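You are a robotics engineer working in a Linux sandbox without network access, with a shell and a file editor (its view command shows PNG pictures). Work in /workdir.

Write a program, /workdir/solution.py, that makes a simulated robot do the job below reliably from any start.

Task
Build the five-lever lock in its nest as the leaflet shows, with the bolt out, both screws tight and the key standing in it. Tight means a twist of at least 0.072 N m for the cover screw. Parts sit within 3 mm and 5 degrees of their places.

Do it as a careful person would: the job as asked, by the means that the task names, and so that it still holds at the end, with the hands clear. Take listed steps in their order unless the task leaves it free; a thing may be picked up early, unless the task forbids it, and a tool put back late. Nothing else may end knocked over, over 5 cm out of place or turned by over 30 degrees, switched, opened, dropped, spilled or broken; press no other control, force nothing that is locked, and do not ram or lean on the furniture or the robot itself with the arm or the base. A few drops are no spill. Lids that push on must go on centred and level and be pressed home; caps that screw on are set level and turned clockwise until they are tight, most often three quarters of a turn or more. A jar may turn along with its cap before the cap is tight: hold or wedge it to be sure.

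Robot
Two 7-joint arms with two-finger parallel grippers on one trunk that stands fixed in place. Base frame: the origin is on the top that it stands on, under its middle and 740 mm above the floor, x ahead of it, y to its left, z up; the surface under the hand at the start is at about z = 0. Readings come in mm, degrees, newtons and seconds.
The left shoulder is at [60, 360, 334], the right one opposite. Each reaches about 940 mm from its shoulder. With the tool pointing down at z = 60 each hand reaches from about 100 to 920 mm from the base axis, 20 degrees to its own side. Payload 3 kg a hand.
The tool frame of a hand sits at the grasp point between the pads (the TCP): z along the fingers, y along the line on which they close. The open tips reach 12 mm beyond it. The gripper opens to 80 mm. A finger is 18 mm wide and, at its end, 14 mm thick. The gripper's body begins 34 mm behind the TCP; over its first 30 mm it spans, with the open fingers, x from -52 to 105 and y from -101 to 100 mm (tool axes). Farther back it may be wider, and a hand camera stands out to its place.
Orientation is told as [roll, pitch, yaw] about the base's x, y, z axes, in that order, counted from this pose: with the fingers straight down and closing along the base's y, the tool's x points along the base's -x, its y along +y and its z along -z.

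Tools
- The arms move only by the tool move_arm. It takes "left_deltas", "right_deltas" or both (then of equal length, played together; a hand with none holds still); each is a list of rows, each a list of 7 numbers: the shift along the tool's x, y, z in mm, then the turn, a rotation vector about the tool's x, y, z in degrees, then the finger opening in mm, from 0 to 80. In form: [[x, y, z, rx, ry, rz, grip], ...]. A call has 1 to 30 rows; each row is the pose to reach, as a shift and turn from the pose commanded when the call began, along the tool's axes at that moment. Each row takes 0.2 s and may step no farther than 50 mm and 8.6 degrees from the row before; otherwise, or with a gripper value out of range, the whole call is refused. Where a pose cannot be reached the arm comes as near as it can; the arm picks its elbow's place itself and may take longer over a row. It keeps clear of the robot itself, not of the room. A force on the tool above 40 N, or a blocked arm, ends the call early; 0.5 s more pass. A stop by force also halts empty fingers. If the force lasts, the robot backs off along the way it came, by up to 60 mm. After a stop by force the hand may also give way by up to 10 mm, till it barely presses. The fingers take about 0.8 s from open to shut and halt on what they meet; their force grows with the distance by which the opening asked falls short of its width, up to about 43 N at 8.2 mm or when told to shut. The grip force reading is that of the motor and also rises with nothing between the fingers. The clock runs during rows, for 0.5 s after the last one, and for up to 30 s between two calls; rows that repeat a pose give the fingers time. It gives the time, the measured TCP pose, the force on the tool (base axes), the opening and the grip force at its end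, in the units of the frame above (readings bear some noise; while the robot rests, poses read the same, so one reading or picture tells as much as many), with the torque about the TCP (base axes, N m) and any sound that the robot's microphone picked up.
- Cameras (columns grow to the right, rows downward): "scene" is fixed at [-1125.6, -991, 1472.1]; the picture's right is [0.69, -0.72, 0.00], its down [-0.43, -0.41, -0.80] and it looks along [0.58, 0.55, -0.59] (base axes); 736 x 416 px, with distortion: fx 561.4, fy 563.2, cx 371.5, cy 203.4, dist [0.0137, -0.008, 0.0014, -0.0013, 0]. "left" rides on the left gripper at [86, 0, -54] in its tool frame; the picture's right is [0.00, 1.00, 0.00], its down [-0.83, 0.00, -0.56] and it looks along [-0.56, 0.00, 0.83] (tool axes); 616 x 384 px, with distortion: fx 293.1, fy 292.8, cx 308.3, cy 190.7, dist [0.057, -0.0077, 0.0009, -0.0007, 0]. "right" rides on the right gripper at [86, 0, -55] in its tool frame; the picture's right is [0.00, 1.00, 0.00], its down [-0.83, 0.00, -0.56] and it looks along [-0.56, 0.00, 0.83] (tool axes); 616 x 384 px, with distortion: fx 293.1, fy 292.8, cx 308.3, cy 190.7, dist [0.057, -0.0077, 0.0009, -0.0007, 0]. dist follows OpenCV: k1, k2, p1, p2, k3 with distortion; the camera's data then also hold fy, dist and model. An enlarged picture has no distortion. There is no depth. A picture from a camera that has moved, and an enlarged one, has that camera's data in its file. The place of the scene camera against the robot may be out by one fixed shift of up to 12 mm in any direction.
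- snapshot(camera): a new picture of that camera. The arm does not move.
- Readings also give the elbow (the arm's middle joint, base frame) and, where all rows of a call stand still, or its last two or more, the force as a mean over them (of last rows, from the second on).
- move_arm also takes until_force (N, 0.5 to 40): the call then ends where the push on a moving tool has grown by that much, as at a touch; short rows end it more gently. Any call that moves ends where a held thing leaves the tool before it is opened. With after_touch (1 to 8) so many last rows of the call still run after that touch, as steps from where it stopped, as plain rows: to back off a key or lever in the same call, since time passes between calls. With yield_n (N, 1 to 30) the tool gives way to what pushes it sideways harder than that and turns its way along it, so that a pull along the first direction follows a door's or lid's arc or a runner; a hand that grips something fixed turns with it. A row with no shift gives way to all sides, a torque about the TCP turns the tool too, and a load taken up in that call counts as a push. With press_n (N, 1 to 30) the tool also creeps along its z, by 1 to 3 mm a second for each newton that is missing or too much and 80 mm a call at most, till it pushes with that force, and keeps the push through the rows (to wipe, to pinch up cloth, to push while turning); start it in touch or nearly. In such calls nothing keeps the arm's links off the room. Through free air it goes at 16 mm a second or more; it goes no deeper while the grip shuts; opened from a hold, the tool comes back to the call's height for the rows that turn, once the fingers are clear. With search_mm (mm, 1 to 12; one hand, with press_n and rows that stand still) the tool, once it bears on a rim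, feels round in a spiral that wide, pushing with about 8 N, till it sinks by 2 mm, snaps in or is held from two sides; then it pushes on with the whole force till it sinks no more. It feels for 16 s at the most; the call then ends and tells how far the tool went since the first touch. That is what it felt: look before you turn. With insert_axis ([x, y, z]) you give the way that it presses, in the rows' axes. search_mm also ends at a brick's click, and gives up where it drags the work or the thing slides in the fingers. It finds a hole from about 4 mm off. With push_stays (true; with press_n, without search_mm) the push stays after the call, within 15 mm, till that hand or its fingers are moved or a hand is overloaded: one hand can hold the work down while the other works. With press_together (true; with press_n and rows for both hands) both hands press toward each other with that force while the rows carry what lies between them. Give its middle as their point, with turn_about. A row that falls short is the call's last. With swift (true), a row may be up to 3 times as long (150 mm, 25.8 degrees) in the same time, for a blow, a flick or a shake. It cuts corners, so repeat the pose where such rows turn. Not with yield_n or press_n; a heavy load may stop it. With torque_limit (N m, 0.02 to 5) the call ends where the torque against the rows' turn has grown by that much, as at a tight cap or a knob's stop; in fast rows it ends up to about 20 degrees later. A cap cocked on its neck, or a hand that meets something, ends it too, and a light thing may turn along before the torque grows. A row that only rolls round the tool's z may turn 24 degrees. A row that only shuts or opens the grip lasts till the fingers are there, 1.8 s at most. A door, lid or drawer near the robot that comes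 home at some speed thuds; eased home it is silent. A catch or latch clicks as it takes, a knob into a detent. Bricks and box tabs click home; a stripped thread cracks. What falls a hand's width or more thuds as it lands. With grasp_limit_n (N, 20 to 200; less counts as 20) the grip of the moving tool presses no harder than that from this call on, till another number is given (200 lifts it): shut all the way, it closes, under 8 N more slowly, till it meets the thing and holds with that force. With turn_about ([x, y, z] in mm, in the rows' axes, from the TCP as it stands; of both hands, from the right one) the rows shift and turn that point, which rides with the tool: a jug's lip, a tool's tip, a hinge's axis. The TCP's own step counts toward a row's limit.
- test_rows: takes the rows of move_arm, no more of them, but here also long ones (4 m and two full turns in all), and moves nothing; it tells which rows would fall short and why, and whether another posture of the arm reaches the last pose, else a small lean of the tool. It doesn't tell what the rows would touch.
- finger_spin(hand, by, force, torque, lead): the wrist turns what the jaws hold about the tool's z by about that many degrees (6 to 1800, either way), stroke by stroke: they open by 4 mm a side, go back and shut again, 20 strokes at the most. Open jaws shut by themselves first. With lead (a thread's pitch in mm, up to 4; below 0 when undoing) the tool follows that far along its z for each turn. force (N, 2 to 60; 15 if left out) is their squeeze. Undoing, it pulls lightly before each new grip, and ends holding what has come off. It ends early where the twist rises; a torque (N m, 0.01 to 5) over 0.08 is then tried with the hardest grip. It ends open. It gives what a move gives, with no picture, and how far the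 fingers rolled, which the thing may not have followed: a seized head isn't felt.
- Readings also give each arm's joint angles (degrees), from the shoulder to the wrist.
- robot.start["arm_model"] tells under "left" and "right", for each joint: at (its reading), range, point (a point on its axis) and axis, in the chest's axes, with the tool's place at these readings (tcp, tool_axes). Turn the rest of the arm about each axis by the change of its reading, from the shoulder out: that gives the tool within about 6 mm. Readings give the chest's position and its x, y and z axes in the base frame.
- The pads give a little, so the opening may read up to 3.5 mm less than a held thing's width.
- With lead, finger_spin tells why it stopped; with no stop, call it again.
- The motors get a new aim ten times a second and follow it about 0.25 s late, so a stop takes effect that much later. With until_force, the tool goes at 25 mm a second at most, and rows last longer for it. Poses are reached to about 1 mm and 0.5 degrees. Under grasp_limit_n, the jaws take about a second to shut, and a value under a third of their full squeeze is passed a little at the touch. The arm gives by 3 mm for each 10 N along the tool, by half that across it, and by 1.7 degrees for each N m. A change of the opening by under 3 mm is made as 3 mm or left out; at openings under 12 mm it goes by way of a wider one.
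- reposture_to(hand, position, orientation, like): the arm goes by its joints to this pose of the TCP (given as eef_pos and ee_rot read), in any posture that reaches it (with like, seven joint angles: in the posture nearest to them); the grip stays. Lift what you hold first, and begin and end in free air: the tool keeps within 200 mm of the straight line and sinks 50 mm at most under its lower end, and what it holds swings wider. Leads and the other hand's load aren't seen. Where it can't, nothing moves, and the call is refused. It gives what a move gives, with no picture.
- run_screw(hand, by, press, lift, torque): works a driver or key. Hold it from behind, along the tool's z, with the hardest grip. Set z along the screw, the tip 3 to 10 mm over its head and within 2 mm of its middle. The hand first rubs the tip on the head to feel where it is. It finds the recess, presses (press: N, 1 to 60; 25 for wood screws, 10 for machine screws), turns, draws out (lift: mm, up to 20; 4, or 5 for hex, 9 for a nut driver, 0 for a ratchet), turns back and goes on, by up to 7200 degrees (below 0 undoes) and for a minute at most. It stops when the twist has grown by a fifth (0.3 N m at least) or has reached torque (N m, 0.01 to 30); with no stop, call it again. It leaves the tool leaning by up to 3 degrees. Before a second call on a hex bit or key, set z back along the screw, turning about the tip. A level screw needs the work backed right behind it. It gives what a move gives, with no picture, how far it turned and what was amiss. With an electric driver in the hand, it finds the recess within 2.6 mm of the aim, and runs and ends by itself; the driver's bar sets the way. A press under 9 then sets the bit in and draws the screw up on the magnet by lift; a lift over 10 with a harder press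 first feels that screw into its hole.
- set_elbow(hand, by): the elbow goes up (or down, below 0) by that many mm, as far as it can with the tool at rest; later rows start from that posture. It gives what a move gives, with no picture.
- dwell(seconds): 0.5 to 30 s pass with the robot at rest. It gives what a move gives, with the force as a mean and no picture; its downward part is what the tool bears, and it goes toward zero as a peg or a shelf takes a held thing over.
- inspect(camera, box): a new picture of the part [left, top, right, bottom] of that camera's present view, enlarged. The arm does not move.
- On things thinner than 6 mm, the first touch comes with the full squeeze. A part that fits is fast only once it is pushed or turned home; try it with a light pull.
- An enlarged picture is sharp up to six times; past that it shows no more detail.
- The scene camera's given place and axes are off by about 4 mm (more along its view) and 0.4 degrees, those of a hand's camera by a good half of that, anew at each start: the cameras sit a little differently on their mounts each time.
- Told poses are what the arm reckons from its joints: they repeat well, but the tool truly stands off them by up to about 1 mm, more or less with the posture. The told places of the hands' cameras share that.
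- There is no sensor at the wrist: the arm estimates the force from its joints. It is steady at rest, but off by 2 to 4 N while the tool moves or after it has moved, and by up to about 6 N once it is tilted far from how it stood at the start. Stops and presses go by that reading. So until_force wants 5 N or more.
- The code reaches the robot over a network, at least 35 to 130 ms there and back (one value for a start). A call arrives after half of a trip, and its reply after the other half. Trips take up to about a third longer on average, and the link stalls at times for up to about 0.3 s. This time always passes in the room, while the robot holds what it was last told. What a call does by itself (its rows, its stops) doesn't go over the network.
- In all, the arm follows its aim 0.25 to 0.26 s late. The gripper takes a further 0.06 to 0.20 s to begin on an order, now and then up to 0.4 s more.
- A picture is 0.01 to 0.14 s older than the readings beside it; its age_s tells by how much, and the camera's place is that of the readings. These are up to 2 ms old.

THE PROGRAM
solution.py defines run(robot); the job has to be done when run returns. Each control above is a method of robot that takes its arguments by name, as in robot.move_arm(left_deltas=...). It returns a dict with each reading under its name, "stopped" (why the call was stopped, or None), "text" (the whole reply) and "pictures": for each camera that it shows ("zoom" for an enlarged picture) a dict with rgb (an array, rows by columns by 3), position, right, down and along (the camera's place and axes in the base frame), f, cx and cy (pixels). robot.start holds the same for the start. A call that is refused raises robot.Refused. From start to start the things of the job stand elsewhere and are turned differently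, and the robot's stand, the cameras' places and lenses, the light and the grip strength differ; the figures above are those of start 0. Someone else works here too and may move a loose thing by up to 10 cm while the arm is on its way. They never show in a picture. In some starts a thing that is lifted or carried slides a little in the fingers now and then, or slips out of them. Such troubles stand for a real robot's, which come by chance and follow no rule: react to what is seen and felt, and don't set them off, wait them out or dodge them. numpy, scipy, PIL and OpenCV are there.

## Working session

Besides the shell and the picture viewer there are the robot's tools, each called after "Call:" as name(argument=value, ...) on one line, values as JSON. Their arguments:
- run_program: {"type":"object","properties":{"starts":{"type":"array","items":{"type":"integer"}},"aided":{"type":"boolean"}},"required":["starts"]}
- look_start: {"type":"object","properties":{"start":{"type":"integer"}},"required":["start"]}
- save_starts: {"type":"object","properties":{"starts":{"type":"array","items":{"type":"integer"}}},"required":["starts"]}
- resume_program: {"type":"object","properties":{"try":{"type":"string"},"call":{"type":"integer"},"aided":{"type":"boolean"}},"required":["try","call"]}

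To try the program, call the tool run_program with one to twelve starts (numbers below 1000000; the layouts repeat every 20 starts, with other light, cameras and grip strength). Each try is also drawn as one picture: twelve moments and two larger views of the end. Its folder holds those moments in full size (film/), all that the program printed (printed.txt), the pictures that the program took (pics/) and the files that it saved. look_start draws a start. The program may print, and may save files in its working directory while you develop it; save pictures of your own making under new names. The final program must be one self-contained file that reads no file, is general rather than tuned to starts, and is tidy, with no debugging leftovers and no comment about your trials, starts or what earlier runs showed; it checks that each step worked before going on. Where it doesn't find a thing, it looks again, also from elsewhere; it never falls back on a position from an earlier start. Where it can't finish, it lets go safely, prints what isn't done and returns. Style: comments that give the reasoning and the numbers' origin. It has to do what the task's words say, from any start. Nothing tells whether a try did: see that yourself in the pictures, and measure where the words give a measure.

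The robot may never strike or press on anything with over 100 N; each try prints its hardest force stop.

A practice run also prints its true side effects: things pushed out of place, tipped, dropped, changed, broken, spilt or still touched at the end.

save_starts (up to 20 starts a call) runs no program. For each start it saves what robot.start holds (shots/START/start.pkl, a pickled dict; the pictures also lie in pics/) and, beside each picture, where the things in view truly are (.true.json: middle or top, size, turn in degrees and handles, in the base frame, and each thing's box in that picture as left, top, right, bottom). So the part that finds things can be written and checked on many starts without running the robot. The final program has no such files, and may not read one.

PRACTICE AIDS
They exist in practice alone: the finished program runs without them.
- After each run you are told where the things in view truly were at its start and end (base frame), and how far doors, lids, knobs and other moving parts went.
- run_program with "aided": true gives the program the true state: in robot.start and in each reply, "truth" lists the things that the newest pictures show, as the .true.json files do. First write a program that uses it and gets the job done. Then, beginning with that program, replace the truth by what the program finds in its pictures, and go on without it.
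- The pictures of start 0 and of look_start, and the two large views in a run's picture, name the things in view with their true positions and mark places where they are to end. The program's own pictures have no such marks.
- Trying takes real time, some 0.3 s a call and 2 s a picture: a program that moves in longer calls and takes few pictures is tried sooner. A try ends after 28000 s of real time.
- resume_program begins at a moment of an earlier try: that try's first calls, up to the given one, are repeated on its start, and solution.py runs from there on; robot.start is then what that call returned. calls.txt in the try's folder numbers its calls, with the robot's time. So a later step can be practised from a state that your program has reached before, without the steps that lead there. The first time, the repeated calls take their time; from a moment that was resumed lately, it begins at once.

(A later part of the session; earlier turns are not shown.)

```bash
cd /workdir; wc -l src/*; cat src/10_geom.py src/20_shapes.py src/30_vision.py
```

```text
   86 src/10_geom.py
  315 src/20_shapes.py
  247 src/30_vision.py
  203 src/40_room.py
  211 src/50_hand.py
  254 src/60_find.py
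  405 src/70_job.py
 1721 total
import collections
import copy
import functools
import heapq
import itertools
import math

import cv2
import numpy as np
from scipy.ndimage import gaussian_filter1d
from scipy.spatial.transform import Rotation


# ----------------------------------------------------------------------------------------------
# Poses: 4 x 4 matrices in mm; angles in degrees
# ----------------------------------------------------------------------------------------------

def frame(place=(0, 0, 0), axes=None):
    T = np.eye(4)
    T[:3, 3] = place
    if axes is not None:
        T[:3, :3] = axes
    return T


def shift(x=0.0, y=0.0, z=0.0):
    return frame((x, y, z))


def turn(rx=0.0, ry=0.0, rz=0.0):
    return frame(axes=Rotation.from_rotvec([rx, ry, rz], degrees=True).as_matrix())


def inv(T):
    return frame(-T[:3, :3].T @ T[:3, 3], T[:3, :3].T)


def apply(T, points):
    return np.asarray(points, float) @ T[:3, :3].T + T[:3, 3]


def to_six(T):
    return np.r_[T[:3, 3], Rotation.from_matrix(T[:3, :3]).as_rotvec(degrees=True)]


def from_six(v):
    return shift(*v[:3]) @ turn(*v[3:])


def apart(A, B):
    """Distance (mm) and angle (degrees) between two poses."""
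    v = to_six(inv(A) @ B)
    return np.linalg.norm(v[:3]), np.linalg.norm(v[3:])


def between(A, B, share):
    return A @ from_six(share * to_six(inv(A) @ B))


def raised(T, dz):
    return shift(z=dz) @ T


def heading(T):
    return math.degrees(math.atan2(T[1, 0], T[0, 0]))


def lean(T):
    """Angle between a frame's z and the vertical."""
    return math.degrees(math.acos(np.clip(T[2, 2], -1, 1)))


def steps(A, B, pace, swing=8.0):
    """Poses on the straight way from A to B, at most pace mm and swing degrees apart."""
    distance, angle = apart(A, B)
    n = max(1, math.ceil(distance / pace), math.ceil(angle / swing))
    return [between(A, B, (i + 1) / n) for i in range(n)]


DOWN = turn(ry=180)  # the tool with its fingers straight down, closing along y


def tool_pose(place, roll=0.0, pitch=0.0, yaw=0.0):
    return frame(place) @ turn(rz=yaw) @ turn(ry=pitch) @ turn(rx=roll) @ DOWN


# ----------------------------------------------------------------------------------------------
# Edge models.  All sizes were measured in enlarged hand-camera pictures, to about 0.1 mm.
# ----------------------------------------------------------------------------------------------

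def arc(cx, cy, r, start=0, end=360, n=24):
    a = np.radians(np.linspace(start, end, n + 1))
    if end - start == 360:
        a = a[:-1]
    return list(zip(cx + r * np.cos(a), cy + r * np.sin(a)))


def box(x0, x1, y0, y1, r=0.0, n=1):
    if not r:
        return [(x1, y1), (x0, y1), (x0, y0), (x1, y0)]
    return (arc(x1 - r, y1 - r, r, 0, 90, n) + arc(x0 + r, y1 - r, r, 90, 180, n)
            + arc(x0 + r, y0 + r, r, 180, 270, n) + arc(x1 - r, y0 + r, r, 270, 360, n))


def keyhole(cx, cy, r, half, length):
    """A circle with a slot toward -y; the outline starts and ends at the slot's far end."""
    a = math.degrees(math.asin(half / r))
    return [(cx + half, cy - length)] + arc(cx, cy, r, a - 90, 270 - a, 14) + [(cx - half, cy - length)]


class Solid:
    """An outline with holes, drawn out from z0 to z1 of its own frame."""

    def __init__(self, outline, holes, z0, z1, pose):
        self.back = inv(pose)
        self.corners = apply(pose, [(x, y, z) for x, y in outline for z in (z0, z1)])
        self.plain = z1 <= 3 and np.ptp(outline, axis=0).prod() > 1600  # a thin, bare plate: small things show on it
        self.lo = np.r_[np.min(outline, 0) - 1, z0]
        self.hi = np.r_[np.max(outline, 0) + 1, z1]
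        self.cells = min(10, 1200 / (self.hi - self.lo)[:2].max())  # map cells per mm
        mask = np.zeros(self.cell(self.hi)[::-1] + 2, np.uint8)
        for points, value in [(outline, 1)] + [(hole, 0) for hole in holes]:
            cv2.fillPoly(mask, [self.cell(np.array(points))], value)
        inside, outside = (cv2.distanceTransform(m, cv2.DIST_L2, 3) for m in (mask, 1 - mask))
        self.depth = (inside - mask - outside) / self.cells  # mm inside the outline

    def cell(self, P):
        return np.round((P[..., :2] - self.lo[:2]) * self.cells).astype(np.int32)

    def distance(self, points):
        """How far each point is from this; below 0 inside."""
        P = apply(self.back, points)
        nearest = np.clip(P, self.lo, self.hi)
        depth = self.depth[tuple(self.cell(nearest).T[::-1])]
        inside = np.minimum(depth, np.minimum(P[:, 2] - self.lo[2], self.hi[2] - P[:, 2]))
        return np.where(inside > 0, -inside, np.sqrt(((P - nearest) ** 2).sum(1) + np.minimum(depth, 0) ** 2))

    def hides(self, points, eye, inset):
        """Whether the sight line from each point to the eye runs deeper than inset through this."""
        P = apply(self.back, points)
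        ray = apply(self.back, eye) - P
        length = np.linalg.norm(ray, axis=1)
        ray /= length[:, None]
        ray[np.abs(ray) < 1e-6] = 1e-6
        ta, tb = (self.lo + [0, 0, inset] - P) / ray, (self.hi - [0, 0, inset] - P) / ray
        t0 = np.maximum(np.minimum(ta, tb).max(1), 0.3)
        t1 = np.minimum(np.maximum(ta, tb).min(1), length)
        hidden = t1 > t0
        if hidden.any():
            t = t0[hidden, None] + (t1 - t0)[hidden, None] * np.linspace(0, 1, 40)
            cell = self.cell(P[hidden, None, :2] + t[..., None] * ray[hidden, None, :2])
            hidden[hidden] = (self.depth[cell[..., 1], cell[..., 0]] > inset).any(1)
        return hidden


class Shape:
    """Points along the edges of a thing, about step mm apart, and the solids that it is made of."""

    def __init__(self, step):
        self.step = step
        self.points, self.along = np.zeros((0, 3)), np.zeros((0, 3))
        self.faces = np.zeros((0, 2, 3))  # set on round surfaces, which show an edge only in outline
        self.solids = []
        self.pose = np.eye(4)  # frame in which the next pieces are given

    def line(self, a, b, faces=((0, 0, 0), (0, 0, 0))):
        a, b = apply(self.pose, [a, b])
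        length = np.linalg.norm(b - a)
        if length > 0.05:
            n = max(1, round(length / self.step))
            self.points = np.r_[self.points, a + (np.arange(n)[:, None] + 0.5) / n * (b - a)]
            self.along = np.r_[self.along, [(b - a) / length] * n]
            self.faces = np.r_[self.faces, [np.array(faces) @ self.pose[:3, :3].T] * n]

    def loop(self, outline, z, closed=True):
        for a, b in zip(outline, outline[1:] + outline[:1] * closed):
            self.line((*a, z), (*b, z))

    def solid(self, outline, z0, z1, holes=()):
        self.solids.append(Solid(outline, holes, z0, z1, self.pose))

    def prism(self, outline, z0, z1, holes=(), foot=True):
        self.solid(outline, z0, z1, holes)
        for points in (outline, *holes):
            self.loop(points, z1)
            if foot:
                self.loop(points, z0)
            side = np.roll(points, -1, 0) - np.array(points)
            normals = np.c_[side[:, 1], -side[:, 0], 0 * side[:, 0]] / np.linalg.norm(side, axis=1)[:, None]
            for p, before, after in zip(points, np.roll(normals, 1, 0), normals):
                smooth = before @ after > 0.6
                self.line((*p, z0), (*p, z1), (before * smooth, after * smooth))

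    def lathe(self, profile, rings, n=24):
        """A turned body from (radius, z) pairs; rings lists the pairs that show as circles."""
        for (r0, z0), (r1, z1) in zip(profile, profile[1:]):
            self.solid(arc(0, 0, min(r0, r1)), z0, z1)
            for a in np.arange(n) * 2 * np.pi / n:
                faces = [((z1 - z0) * np.cos(b), (z1 - z0) * np.sin(b), r0 - r1) for b in (a - np.pi / n, a + np.pi / n)]
                self.line((r0 * np.cos(a), r0 * np.sin(a), z0), (r1 * np.cos(a), r1 * np.sin(a), z1), faces)
        for i in rings:
            self.loop(arc(0, 0, profile[i][0], n=n), profile[i][1])

    def ball(self):
        """Middle and radius of a ball round the whole."""
        points = np.concatenate([self.points] + [solid.corners for solid in self.solids])
        middle = (points.min(0) + points.max(0)) / 2
        return middle, np.linalg.norm(points - middle, axis=1).max()

    def distance(self, points):
        return np.min([solid.distance(points) for solid in self.solids], 0)

    def hides(self, points, eye, inset):
        hidden = np.zeros(len(points), bool)
        for solid in self.solids:
            hidden |= solid.hides(points, eye, inset)
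        return hidden

    def showing(self, eye, most=10000):
        """Indices of edge points that an eye at this place sees, thinned out to about so many."""
        sight = eye - self.points
        sight /= np.linalg.norm(sight, axis=1)[:, None]
        in_outline = np.einsum('nij,nj->ni', self.faces, sight).prod(1) <= 0
        end_on = np.abs((self.along * sight).sum(1)) > 0.97
        k = np.flatnonzero(in_outline & ~end_on)
        k = k[::1 + len(k) // most]
        return k[~self.hides(self.points[k], eye, 0.15)]


# The case's frame: origin on the bench under its middle, x from the bolt's opening toward the
# pivot, y away from the keyhole.
FLOOR, RIM, BOSS_TOP = 11.0, 32.4, 30.0
PIVOT = (34.0, 12.0)
KEYHOLE = (1.0, -19.0)
BOSSES = ((47.0, 31.0), (-47.0, -31.0))


def case_shape():
    s = Shape(1.5)
    outer = box(-58, 58, -42, 42, 3, 3)
    inner = [(-58, 25.6), (-55, 25.6), (-55, 39), (55, 39), (55, -39), (-55, -39), (-55, -1.6), (-58, -1.6)]
    s.solid(outer, 0, FLOOR)
    s.prism(outer[:8] + inner + outer[8:], FLOOR, RIM, foot=False)
    s.loop(inner, FLOOR, closed=False)
    for x, y in BOSSES:
        s.prism(arc(x, y, 5), FLOOR, BOSS_TOP - 0.5, [arc(x, y, 2.35)], foot=False)
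    s.prism(arc(*PIVOT, 3.5), FLOOR, 26.5, foot=False)
    s.prism(arc(*PIVOT, 1.65), 26.5, 29.75, foot=False)
    s.prism(keyhole(*KEYHOLE, 10.65, 7.95, 11) + keyhole(*KEYHOLE, 8.05, 5.1, 11)[::-1], FLOOR, 13.9, foot=False)
    return s


def nest_shape():
    """In the case's frame."""
    s = Shape(3.0)
    s.prism(box(-80, 80, -62.2, 62.2), 0, 8, foot=False)
    for sx, sy in itertools.product((-1, 1), repeat=2):
        corner = ((45, 42.3), (58.3, 42.3), (58.3, 30), (64.3, 30), (64.3, 48.3), (45, 48.3))
        s.solid([(sx * x, sy * y) for x, y in corner], 8, 16)
        s.solid(arc(sx * 73, sy * 55, 4.5), 8, 11)
    return s


def rack_shape():
    s = Shape(3.0)
    s.prism(box(-155, 155, -42, 42), 0, 4, foot=False)
    for y in (-10.2, 19.9):
        s.prism(box(-140, 140, y - 3, y + 3), 4, 12, foot=False)
    return s


def block_shape():
    s = Shape(1.5)
    s.prism(box(-57, 57, -18.5, 18.5), 0, 3.5, foot=False)
    s.prism(box(-42, 42, -18.5, 18.5), 3.5, 27, foot=False)
    for x in (-4, -30):
        s.loop(arc(x, 2, 2.5, n=8), 27)
    return s


def leaflet_shape():
    """An A3 sheet that leans back toward +x on a folded foot."""
    s = Shape(6.0)
    corners = [(-96, -210, 0), (-96, 210, 0), (47, 210, 265), (47, -210, 265)]
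    for a, b in zip(corners, corners[1:] + corners[:1]):
        s.line(a, b)
    s.pose = turn(rx=90)
    s.solid([(-96, 0), (47, 265), (96, 0)], -210, 210)
    return s


def carton_shape():
    s = Shape(4.0)
    s.prism(box(-80, 80, -60, 60), 0, 90)
    return s


def post_shape(*stages):
    """A stack of cylinders, each given as (radius, top)."""
    s = Shape(30.0)
    for radius, top in stages:
        s.prism(arc(0, 0, radius), 0, top, foot=False)
    return s


def bolt_shape():
    s = Shape(1.0)
    s.prism(box(-57, -21.7, -13, 13, 0.8), 0, 18)
    s.prism(box(-21.7, 56.9, -11, 11), 0, 2.9, [arc(49.3, 0, 4.1, -90, 90, 4) + arc(36.4, 0, 4.1, 90, 270, 4)])
    s.prism(box(2.2, 6.2, -2, 2), 2.9, 15.2)  # the stump
    s.loop(box(3.2, 5.2, -1, 1), 17.9)
    return s


def lever_shape(belly, gate):
    """Origin in the pivot hole.  The five differ in the belly's depth and the gate's place."""
    s = Shape(0.9)
    outline = ([(-54, 12), (-54, -12), (-40, -12), (-35.8, -12 - belly), (-27.8, -12 - belly), (-20.3, -12)]
               + arc(0, 0, 8, -72, 72, 6) + [(-20.1, 12)])
    window = [(-48.6, 5.9), (-48.6, -5.9), (-41.3, -5.9), (-41.3, gate - 2.25), (-35.6, gate - 2.25), (-35.6, -5.9),
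              (-28.4, -5.9), (-28.4, 5.9), (-35.6, 5.9), (-35.6, gate + 2.25), (-41.3, gate + 2.25), (-41.3, 5.9)]
    s.prism(outline, 0, 2, [window, arc(0, 0, 4.15, n=8)], foot=False)
    s.loop(arc(*DOT, 7), 2)
    for side in (-1, 1):  # the spring
        s.loop([(x + 0.38 * side, y + 0.5 * side) for x, y in ((1.1, 7.6), (-8.2, 16.1), (-22.6, 25.1))], 1.7, False)
    return s


def curtain_shape():
    s = Shape(0.6)
    s.prism(keyhole(0, 0, 7.5, 4.6, 11.4) + keyhole(0, 0, 3.4, 2.1, 11.4)[::-1], 0, 18.5)
    return s


def cover_shape():
    s = Shape(1.0)
    x, y = KEYHOLE
    s.prism(box(-54.55, 54.55, -38.6, 38.6, 1.5), 0, 2.4, [arc(*b, 3.0, n=8) for b in BOSSES])
    s.prism(arc(x, y, 8.4, 0, 180, 8) + arc(x, y - 8.1, 8.4, 180, 360, 8), 2.4, 14.3, [keyhole(x, y, 3.42, 2.05, 11.7)])
    s.prism(box(-40.2, 4.0, 11.95, 24.1), 2.3, 2.4, foot=False)  # the label
    return s


def screw_shape(shank=True):
    """An M5 x 12 pan head screw; origin under the head, z from the tip toward the head."""
    s = Shape(0.5)
    if shank:
        s.lathe([(1.75, -12), (2.45, -10.8), (2.45, 0)], [0])
    s.lathe([(4.6, 0), (4.6, 3.0), (3.4, 4.2)], [0, 1, 2])
    return s


def key_shape():
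    """Origin at the tip, z up the shaft, the bit toward -y as in the keyhole."""
    s = Shape(0.7)
    s.lathe([(1.9, 0), (2.9, 1.5), (2.9, 52.3)], [0, 1])
    s.pose = turn(ry=-90)  # from here on, x runs up the shaft
    cuts = [(3.9 + 2.32 * (i + end), -depth) for i, depth in enumerate((9.7, 7.3, 8.9, 10.5, 8.1)) for end in (0, 1)]
    s.prism([(3.9, -2), *cuts, (15.5, -2)], -1.3, 1.3)
    s.prism(arc(63.1, 0, 13), -2, 2, [arc(65.1, 0, 6.5)])
    return s


def driver_shape():
    """Origin at the tip, z toward the handle's end."""
    s = Shape(1.5)
    s.lathe([(0.8, 0), (2.85, 4.2), (3.0, 15.8), (3.05, 100)], [2])
    s.lathe([(6, 100), (10.6, 103), (12.3, 106), (13.1, 110), (12.1, 121), (12.4, 126.3), (14.2, 136), (15.9, 148),
             (16.2, 189), (15.9, 196), (15.0, 199), (12.8, 202), (7, 205)], [5, 8])
    return s


@functools.lru_cache(maxsize=None)
def jaws_shape(gap):
    """Both fingers in the tool's frame: the pads' sharp edges, and the whole as a screen."""
    s = Shape(0.5)
    for side in (-1, 1):
        s.pose = shift(y=side * gap / 2)
        for a, b in (((8.96, 9.47, -4.7), (8.87, 9.53, 8.4)), ((8.82, 14.47, -4.8), (8.62, 14.45, 8.3)),
                     ((8.95, 8.8, -5.70), (8.75, 1.0, -5.57)), ((-8.75, 0.9, -5.58), (-8.82, 7.9, -5.74)),
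                     ((6.91, 1.0, 10.97), (7.02, 8.9, 11.10))):
            s.line(np.multiply(a, (1, side, 1)), np.multiply(b, (1, side, 1)))
        s.pose = s.pose @ frame(axes=[[0, 0, 1], [1, 0, 0], [0, 1, 0]])
        outline = [(-0.4, 12), (15, 12), (15, -5), (40, -36), (22, -36), (8, -6.2), (-0.4, -6.2)]
        s.solid([(side * y, z) for y, z in outline], -9.5, 9.5)
    return s


DOT = (-16.4, 0.0)
CASE, NEST, RACK, BLOCK = case_shape(), nest_shape(), rack_shape(), block_shape()
LEAFLET, CARTON = leaflet_shape(), carton_shape()
ARM_FOOT, MAST = post_shape((92, 30), (82, 140), (65, 400)), post_shape((46, 40), (22, 300))
HEAD = screw_shape(shank=False)
BOLT, CURTAIN, COVER, SCREW, KEY = bolt_shape(), curtain_shape(), cover_shape(), screw_shape(), key_shape()
DRIVER = driver_shape()
# In the leaflet's order, steps 3 to 7, lowest first.
LEVERS = {'red': lever_shape(1.15, -2.9), 'green': lever_shape(4.7, 3.05), 'white': lever_shape(2.35, -1.45),
          'blue': lever_shape(0.0, 1.55), 'black': lever_shape(3.55, 0.05)}


# ----------------------------------------------------------------------------------------------
# Seeing: fit an edge model to pictures
# ----------------------------------------------------------------------------------------------

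def told_camera(picture):
    axes = np.array([picture['right'], picture['down'], picture['along']], float).T
    return frame(picture['position'], Rotation.from_matrix(axes).as_matrix())


class View:
    """An undistorted picture, the pose of its camera (eye), and the hand that took it."""

    def __init__(self, picture, eye, hand, tool):
        self.rgb = picture['rgb']
        self.image = cv2.GaussianBlur(self.rgb.astype(np.float32), (0, 0), 0.6)
        self.eye, self.hand, self.tool = eye, hand, tool
        self.screens = [(jaws_shape(hand.gap), tool)]  # (shape, pose) of what blocks the sight
        self.gap = hand.gap  #DEV
        self.focal, self.centre = picture['f'], np.array([picture['cx'], picture['cy']], float)
        self.size = np.array(self.rgb.shape[1::-1])

    def project(self, points):
        Q = apply(inv(self.eye), points)
        return self.centre + self.focal * Q[..., :2] / np.maximum(Q[..., 2:], 1)

    def inside(self, pixels, margin=3):
        return (pixels > margin).all(-1) & (pixels < self.size - 1 - margin).all(-1)

    def colours(self, pixels):
        pixels = pixels.astype(np.float32)
        return cv2.remap(self.image, pixels[..., 0], pixels[..., 1], cv2.INTER_LINEAR, borderMode=cv2.BORDER_REPLICATE)

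    def scale(self, points):
        """Pixels per mm at these points."""
        return self.focal / np.linalg.norm(points - self.eye[:3, 3], axis=-1)

    def screened(self, points, screens=()):
        hidden = np.zeros(len(points), bool)
        for shape, T in [*self.screens, *screens]:
            back = inv(T)
            P, eye = apply(back, points), apply(back, self.eye[:3, 3])
            middle, radius = shape.ball
            ray = (P - eye) / np.linalg.norm(P - eye, axis=1)[:, None]
            near = np.linalg.norm(np.cross(ray, middle - eye), axis=1) < radius
            if near.any():
                hidden[near] |= shape.hides(P[near], eye, -0.05)
        return hidden

    def unexplained(self, screens=(), margin=0.0):
        """A mask of the picture without the screens and so many mm round them."""
        mask = np.ones(self.size[::-1], np.uint8)
        for shape, T in [*self.screens, *screens]:
            width = int(np.clip(margin * self.scale(T[:3, 3]), 2, 12))
            for solid in shape.solids:
                if not solid.plain and apply(inv(self.eye) @ T, solid.corners)[:, 2].min() > 20:
                    hull = cv2.convexHull(self.project(apply(T, solid.corners)).astype(np.int32))
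                    cv2.fillPoly(mask, [hull], 0)
                    cv2.polylines(mask, [hull], True, 0, 2 * width)
            for pixel in self.project(apply(T, shape.points)).astype(int).tolist():
                cv2.circle(mask, pixel, width, 0, -1)
        return mask

    def visible(self, shape, T, screens=()):
        """Indices of the edge points that should show."""
        k = shape.showing(apply(inv(T), self.eye[:3, 3]))
        k = k[self.inside(self.project(apply(T, shape.points[k])))]
        return k[~self.screened(apply(T, shape.points[k]), screens)]

    def tangents(self, shape, T, k):
        pixels = self.project(apply(T, shape.points[k]))
        step = self.project(apply(T, shape.points[k] + 0.1 * shape.along[k])) - pixels
        return pixels, step / np.linalg.norm(step, axis=1)[:, None]

    def edges(self, shape, T, k, reach):
        """The best picture edge within reach mm across each point: its pixel, normal and a weight of 0 to 1."""
        pixels, tangent = self.tangents(shape, T, k)
        normal = np.c_[-tangent[:, 1], tangent[:, 0]]
        scale = np.median(self.scale(apply(T, shape.points[k])))
        r = max(reach * scale, 1.5)
        s = np.arange(-int(r + 5), int(r + 5) + 1)
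        across = pixels[:, None] + s[None, :, None] * normal[:, None]
        spread = 0.3 * min(shape.step * scale, 10)
        profile = np.mean([self.colours(across + a * spread * tangent[:, None]) for a in (-1, -0.5, 0, 0.5, 1)], 0)
        slope = np.linalg.norm(gaussian_filter1d(profile, 0.9, axis=1, order=1), axis=2)
        peak = (slope > np.roll(slope, 1, 1)) & (slope >= np.roll(slope, -1, 1)) & (np.abs(s) <= r)
        # Near edges count for more, and strong ones only a little more, so that highlights don't win.
        j = (peak * np.minimum(slope, 3 + 0.25 * slope) * np.exp(-(s / r) ** 2)).argmax(1)
        i = np.arange(len(k))
        a, b, c = slope[i, j - 1], slope[i, j], slope[i, (j + 1) % len(s)]
        offset = s[j] + np.clip(0.5 * (a - c) / np.minimum(a - 2 * b + c, -1e-6), -0.5, 0.5)
        grain = max(0.5, 1.5 * np.percentile(slope, 30))
        weight = peak[i, j] * np.clip((b - grain) / (2 * grain), 0, 1)
        return pixels + offset[:, None] * normal, normal, weight

    def agreement(self, shape, T, screens=()):
        """The share of the expected edges that are there, with the right direction."""
        k = self.visible(shape, T, screens)
        if len(k) < 5:
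            return 0.0
        pixels, tangent = self.tangents(shape, T, k)
        found, normal, weight = self.edges(shape, T, k, 0.35)
        across, along = (np.linalg.norm(self.colours((found + step)[None]) - self.colours((found - step)[None]), axis=2)[0]
                         for step in (normal, tangent))
        # A pose that is mostly out of sight must not pass on a few edges.
        expected = max(len(k), 0.4 * len(shape.showing(apply(inv(T), self.eye[:3, 3]))))
        return (weight * (across > 1.5 * along)).sum() / expected


class Fit:
    """A pose found in pictures; its quality is the share of the expected edges that were there."""

    def __init__(self, pose, views, shape, screens=()):
        self.pose, self.views = pose, views
        self.quality = np.mean([view.agreement(shape, pose, screens) for view in views])
        self.shape = shape  #DEV


def best(fits):
    return max(fits, key=lambda fit: fit.quality, default=None)


def refine(views, shape, guess, spread, reaches=(2.0, 1.2, 0.8, 0.5, 0.35, 0.3), screens=(), about=None):
    """Move the guess till the shape's edges lie on those of the pictures.

    spread tells how far it is likely to be off (mm and degrees), along and about the axes of the
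    frame `about`; by default those of the base, at the shape's origin.
    """
    about = frame(guess[:3, 3]) if about is None else about
    rest = inv(about) @ guess
    prior = np.diag(1 / np.square(np.asarray(spread, float)))
    x = np.zeros(6)
    for reach in reaches:
        T = about @ from_six(x) @ rest
        nudged = [about @ from_six(x + 0.01 * e) @ rest for e in np.eye(6)]
        H, g = prior.copy(), -prior @ x
        for view in views:
            k = view.visible(shape, T, screens)
            if len(k) < 5:
                continue
            found, normal, weight = view.edges(shape, T, k, reach)
            scale = view.scale(apply(T, shape.points[k]))
            misses = [((view.project(apply(U, shape.points[k])) - found) * normal).sum(1) / scale for U in [T] + nudged]
            J = (np.array(misses[1:]) - misses[0]).T / 0.01
            # Neighbouring points share their errors, so each counts as good to 0.3 mm only.
            weight = weight / (1 + (misses[0] / (0.5 * reach)) ** 2) ** 2 / 0.3 ** 2
            H += J.T @ (weight[:, None] * J)
            g -= J.T @ (weight * misses[0])
        x += np.linalg.solve(H, g)
    return Fit(about @ from_six(x) @ rest, views, shape, screens)


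def scan(view, shape, guesses, reach, cell, keep=4, mask=None, plane=np.eye(4)):
    """Slide each guessed pose up to reach mm along the plane's x and y; return the best (score, pose).

    The picture is redrawn on a few planes at the heights of the shape's edges, where sliding the
    thing just shifts its edges.  The score compares edge directions only, so it depends on neither
    light nor colour.
    """
    eye = apply(inv(plane), view.eye[:3, 3])
    centre = apply(inv(plane) @ guesses[0], shape.ball[0])
    spacing = 1.5 * cell * abs(eye[2] - centre[2]) / reach  # keeps the parallax under a cell
    templates = []
    for T in guesses:
        k = shape.showing(apply(inv(T), view.eye[:3, 3]), 160)
        U = inv(plane) @ T
        ray, along = apply(U, shape.points[k]) - eye, shape.along[k] @ U[:3, :3].T
        layer = np.round((eye[2] + ray[:, 2] - centre[2]) / spacing).astype(int)
        ray /= ray[:, 2:]
        spot = eye + ray * (centre[2] + layer * spacing - eye[2])[:, None]
        along = along - ray * along[:, 2:]
        doubled = np.exp(2j * np.arctan2(along[:, 1], along[:, 0]))
        direction = np.round(np.angle(doubled) / np.pi * 6).astype(int) % 12
        crosswise = (doubled * doubled.sum().conj()).real < 0
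        templates.append(np.c_[crosswise, layer, direction, np.round((spot - centre)[:, :2] / cell).astype(int)])
    r, pad = math.ceil(reach / cell), int(np.abs(np.concatenate(templates)[:, 3:]).max())
    zoom = min(1.0, 1.3 / (cell * view.scale(apply(plane, centre))))
    image, mask = (cv2.resize(a, None, fx=zoom, fy=zoom, interpolation=cv2.INTER_AREA)
                   for a in (view.image, np.float32(view.unexplained() if mask is None else mask)))
    corners = np.array([(-1, -1), (1, -1), (1, 1), (-1, 1)], np.float32) * (r + pad)

    @functools.lru_cache(maxsize=None)
    def field(layer):
        pixels = view.project(apply(plane, centre + np.c_[corners * cell, [layer * spacing] * 4]))
        warp = cv2.getPerspectiveTransform(corners + (r + pad), ((pixels + 0.5) * zoom - 0.5).astype(np.float32))
        flat, seen = (cv2.warpPerspective(a, warp, (2 * (r + pad) + 1,) * 2, flags=cv2.INTER_LINEAR | cv2.WARP_INVERSE_MAP)
                      for a in (image, mask))
        gx, gy = cv2.Sobel(flat, -1, 1, 0, scale=1 / 8), cv2.Sobel(flat, -1, 0, 1, scale=1 / 8)
        xx, yy, xy = (cv2.transform(a * b, np.ones((1, 3))) for a, b in ((gx, gx), (gy, gy), (gx, gy)))
        norm = xx + yy + 12 + 4 * np.median((xx + yy)[::4, ::4])
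        return [cv2.GaussianBlur(cv2.erode(seen, None) * a / norm, (0, 0), 0.8) for a in (yy - xx, -2 * xy)]

    @functools.lru_cache(maxsize=None)
    def response(layer, direction):
        a = direction * np.pi / 6
        return cv2.addWeighted(field(layer)[0], 100 * np.cos(a), field(layer)[1], 100 * np.sin(a), 0, dtype=cv2.CV_16S)

    peaks = []
    for T, template in zip(guesses, templates):
        sums = np.zeros((2, 2 * r + 1, 2 * r + 1), np.int16)
        for group, layer, direction, u, v in (template + (0, 0, 0, pad, pad)).tolist():
            sums[group] += response(layer, direction)[v:v + 2 * r + 1, u:u + 2 * r + 1]
        # Lengthwise and crosswise edges both have to be there, or any long line would score well.
        score = cv2.multiply(np.maximum(sums[0], 0), sums[1], dtype=cv2.CV_32F)
        full = 100 ** 2 * (np.bincount(template[:, 0], minlength=2) + 2).prod()
        for _ in range(min(keep, math.ceil(reach / shape.ball[1]))):
            _, top, _, (u, v) = cv2.minMaxLoc(score)
            peaks.append((math.sqrt(max(top, 0) / full), plane @ shift((u - r) * cell, (v - r) * cell) @ inv(plane) @ T))
            cv2.circle(score, (u, v), int(shape.ball[1] / cell), 0, -1)
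    return distinct(peaks, shape, 4 * cell, keep)


def distinct(peaks, shape, within, keep):
    """The best of these (score, pose), without those whose points all lie near a better one's."""
    probes, kept, seen = shape.points[::len(shape.points) // 12], [], []
    for score, T in sorted(peaks, key=lambda peak: -peak[0]):
        P = apply(T, probes)
        if len(kept) < keep and all(np.linalg.norm(P - Q, axis=1).max() > within for Q in seen):
            kept.append((score, T))
            seen.append(P)
    return kept


def spun(shape, T, cell, sweep=180):
    """The pose T, turned about the vertical in steps that move no point by more than 2.5 cells."""
    middle, radius = shape.ball
    n = math.ceil(math.radians(sweep) * radius / (2.5 * cell))
    about = frame(apply(T, middle))
    return [about @ turn(rz=a) @ inv(about) @ T for a in np.linspace(-sweep, sweep, 2 * n + 1)[sweep == 180:]]


def spots(view, screens, z=4.0, keep=8):
    """Places at height z where something small and unexplained shows: (strength, place), best first."""
    mask = view.unexplained(screens, 3.0)
    gx, gy = (cv2.Sobel(view.image.mean(2), -1, *order, scale=1 / 8) for order in ((1, 0), (0, 1)))
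    weight = mask / (gx * gx + gy * gy + 25)
    px = view.focal / (view.eye[2, 3] - z)
    xx, yy, xy = (cv2.GaussianBlur(a * weight, (0, 0), 4 * px) for a in (gx * gx, gy * gy, gx * gy))
    strength = (xx + yy) / 2 - np.hypot((xx - yy) / 2, xy)  # great only where edges run in all directions
    found = []
    for _ in range(keep):
        _, top, _, pixel = cv2.minMaxLoc(strength)
        ray = view.eye[:3, :3] @ np.r_[(pixel - view.centre) / view.focal, 1]
        found.append((top, view.eye[:3, 3] + ray * (z - view.eye[2, 3]) / ray[2]))
        cv2.circle(strength, pixel, int(18 * px), 0, -1)
    return found
```

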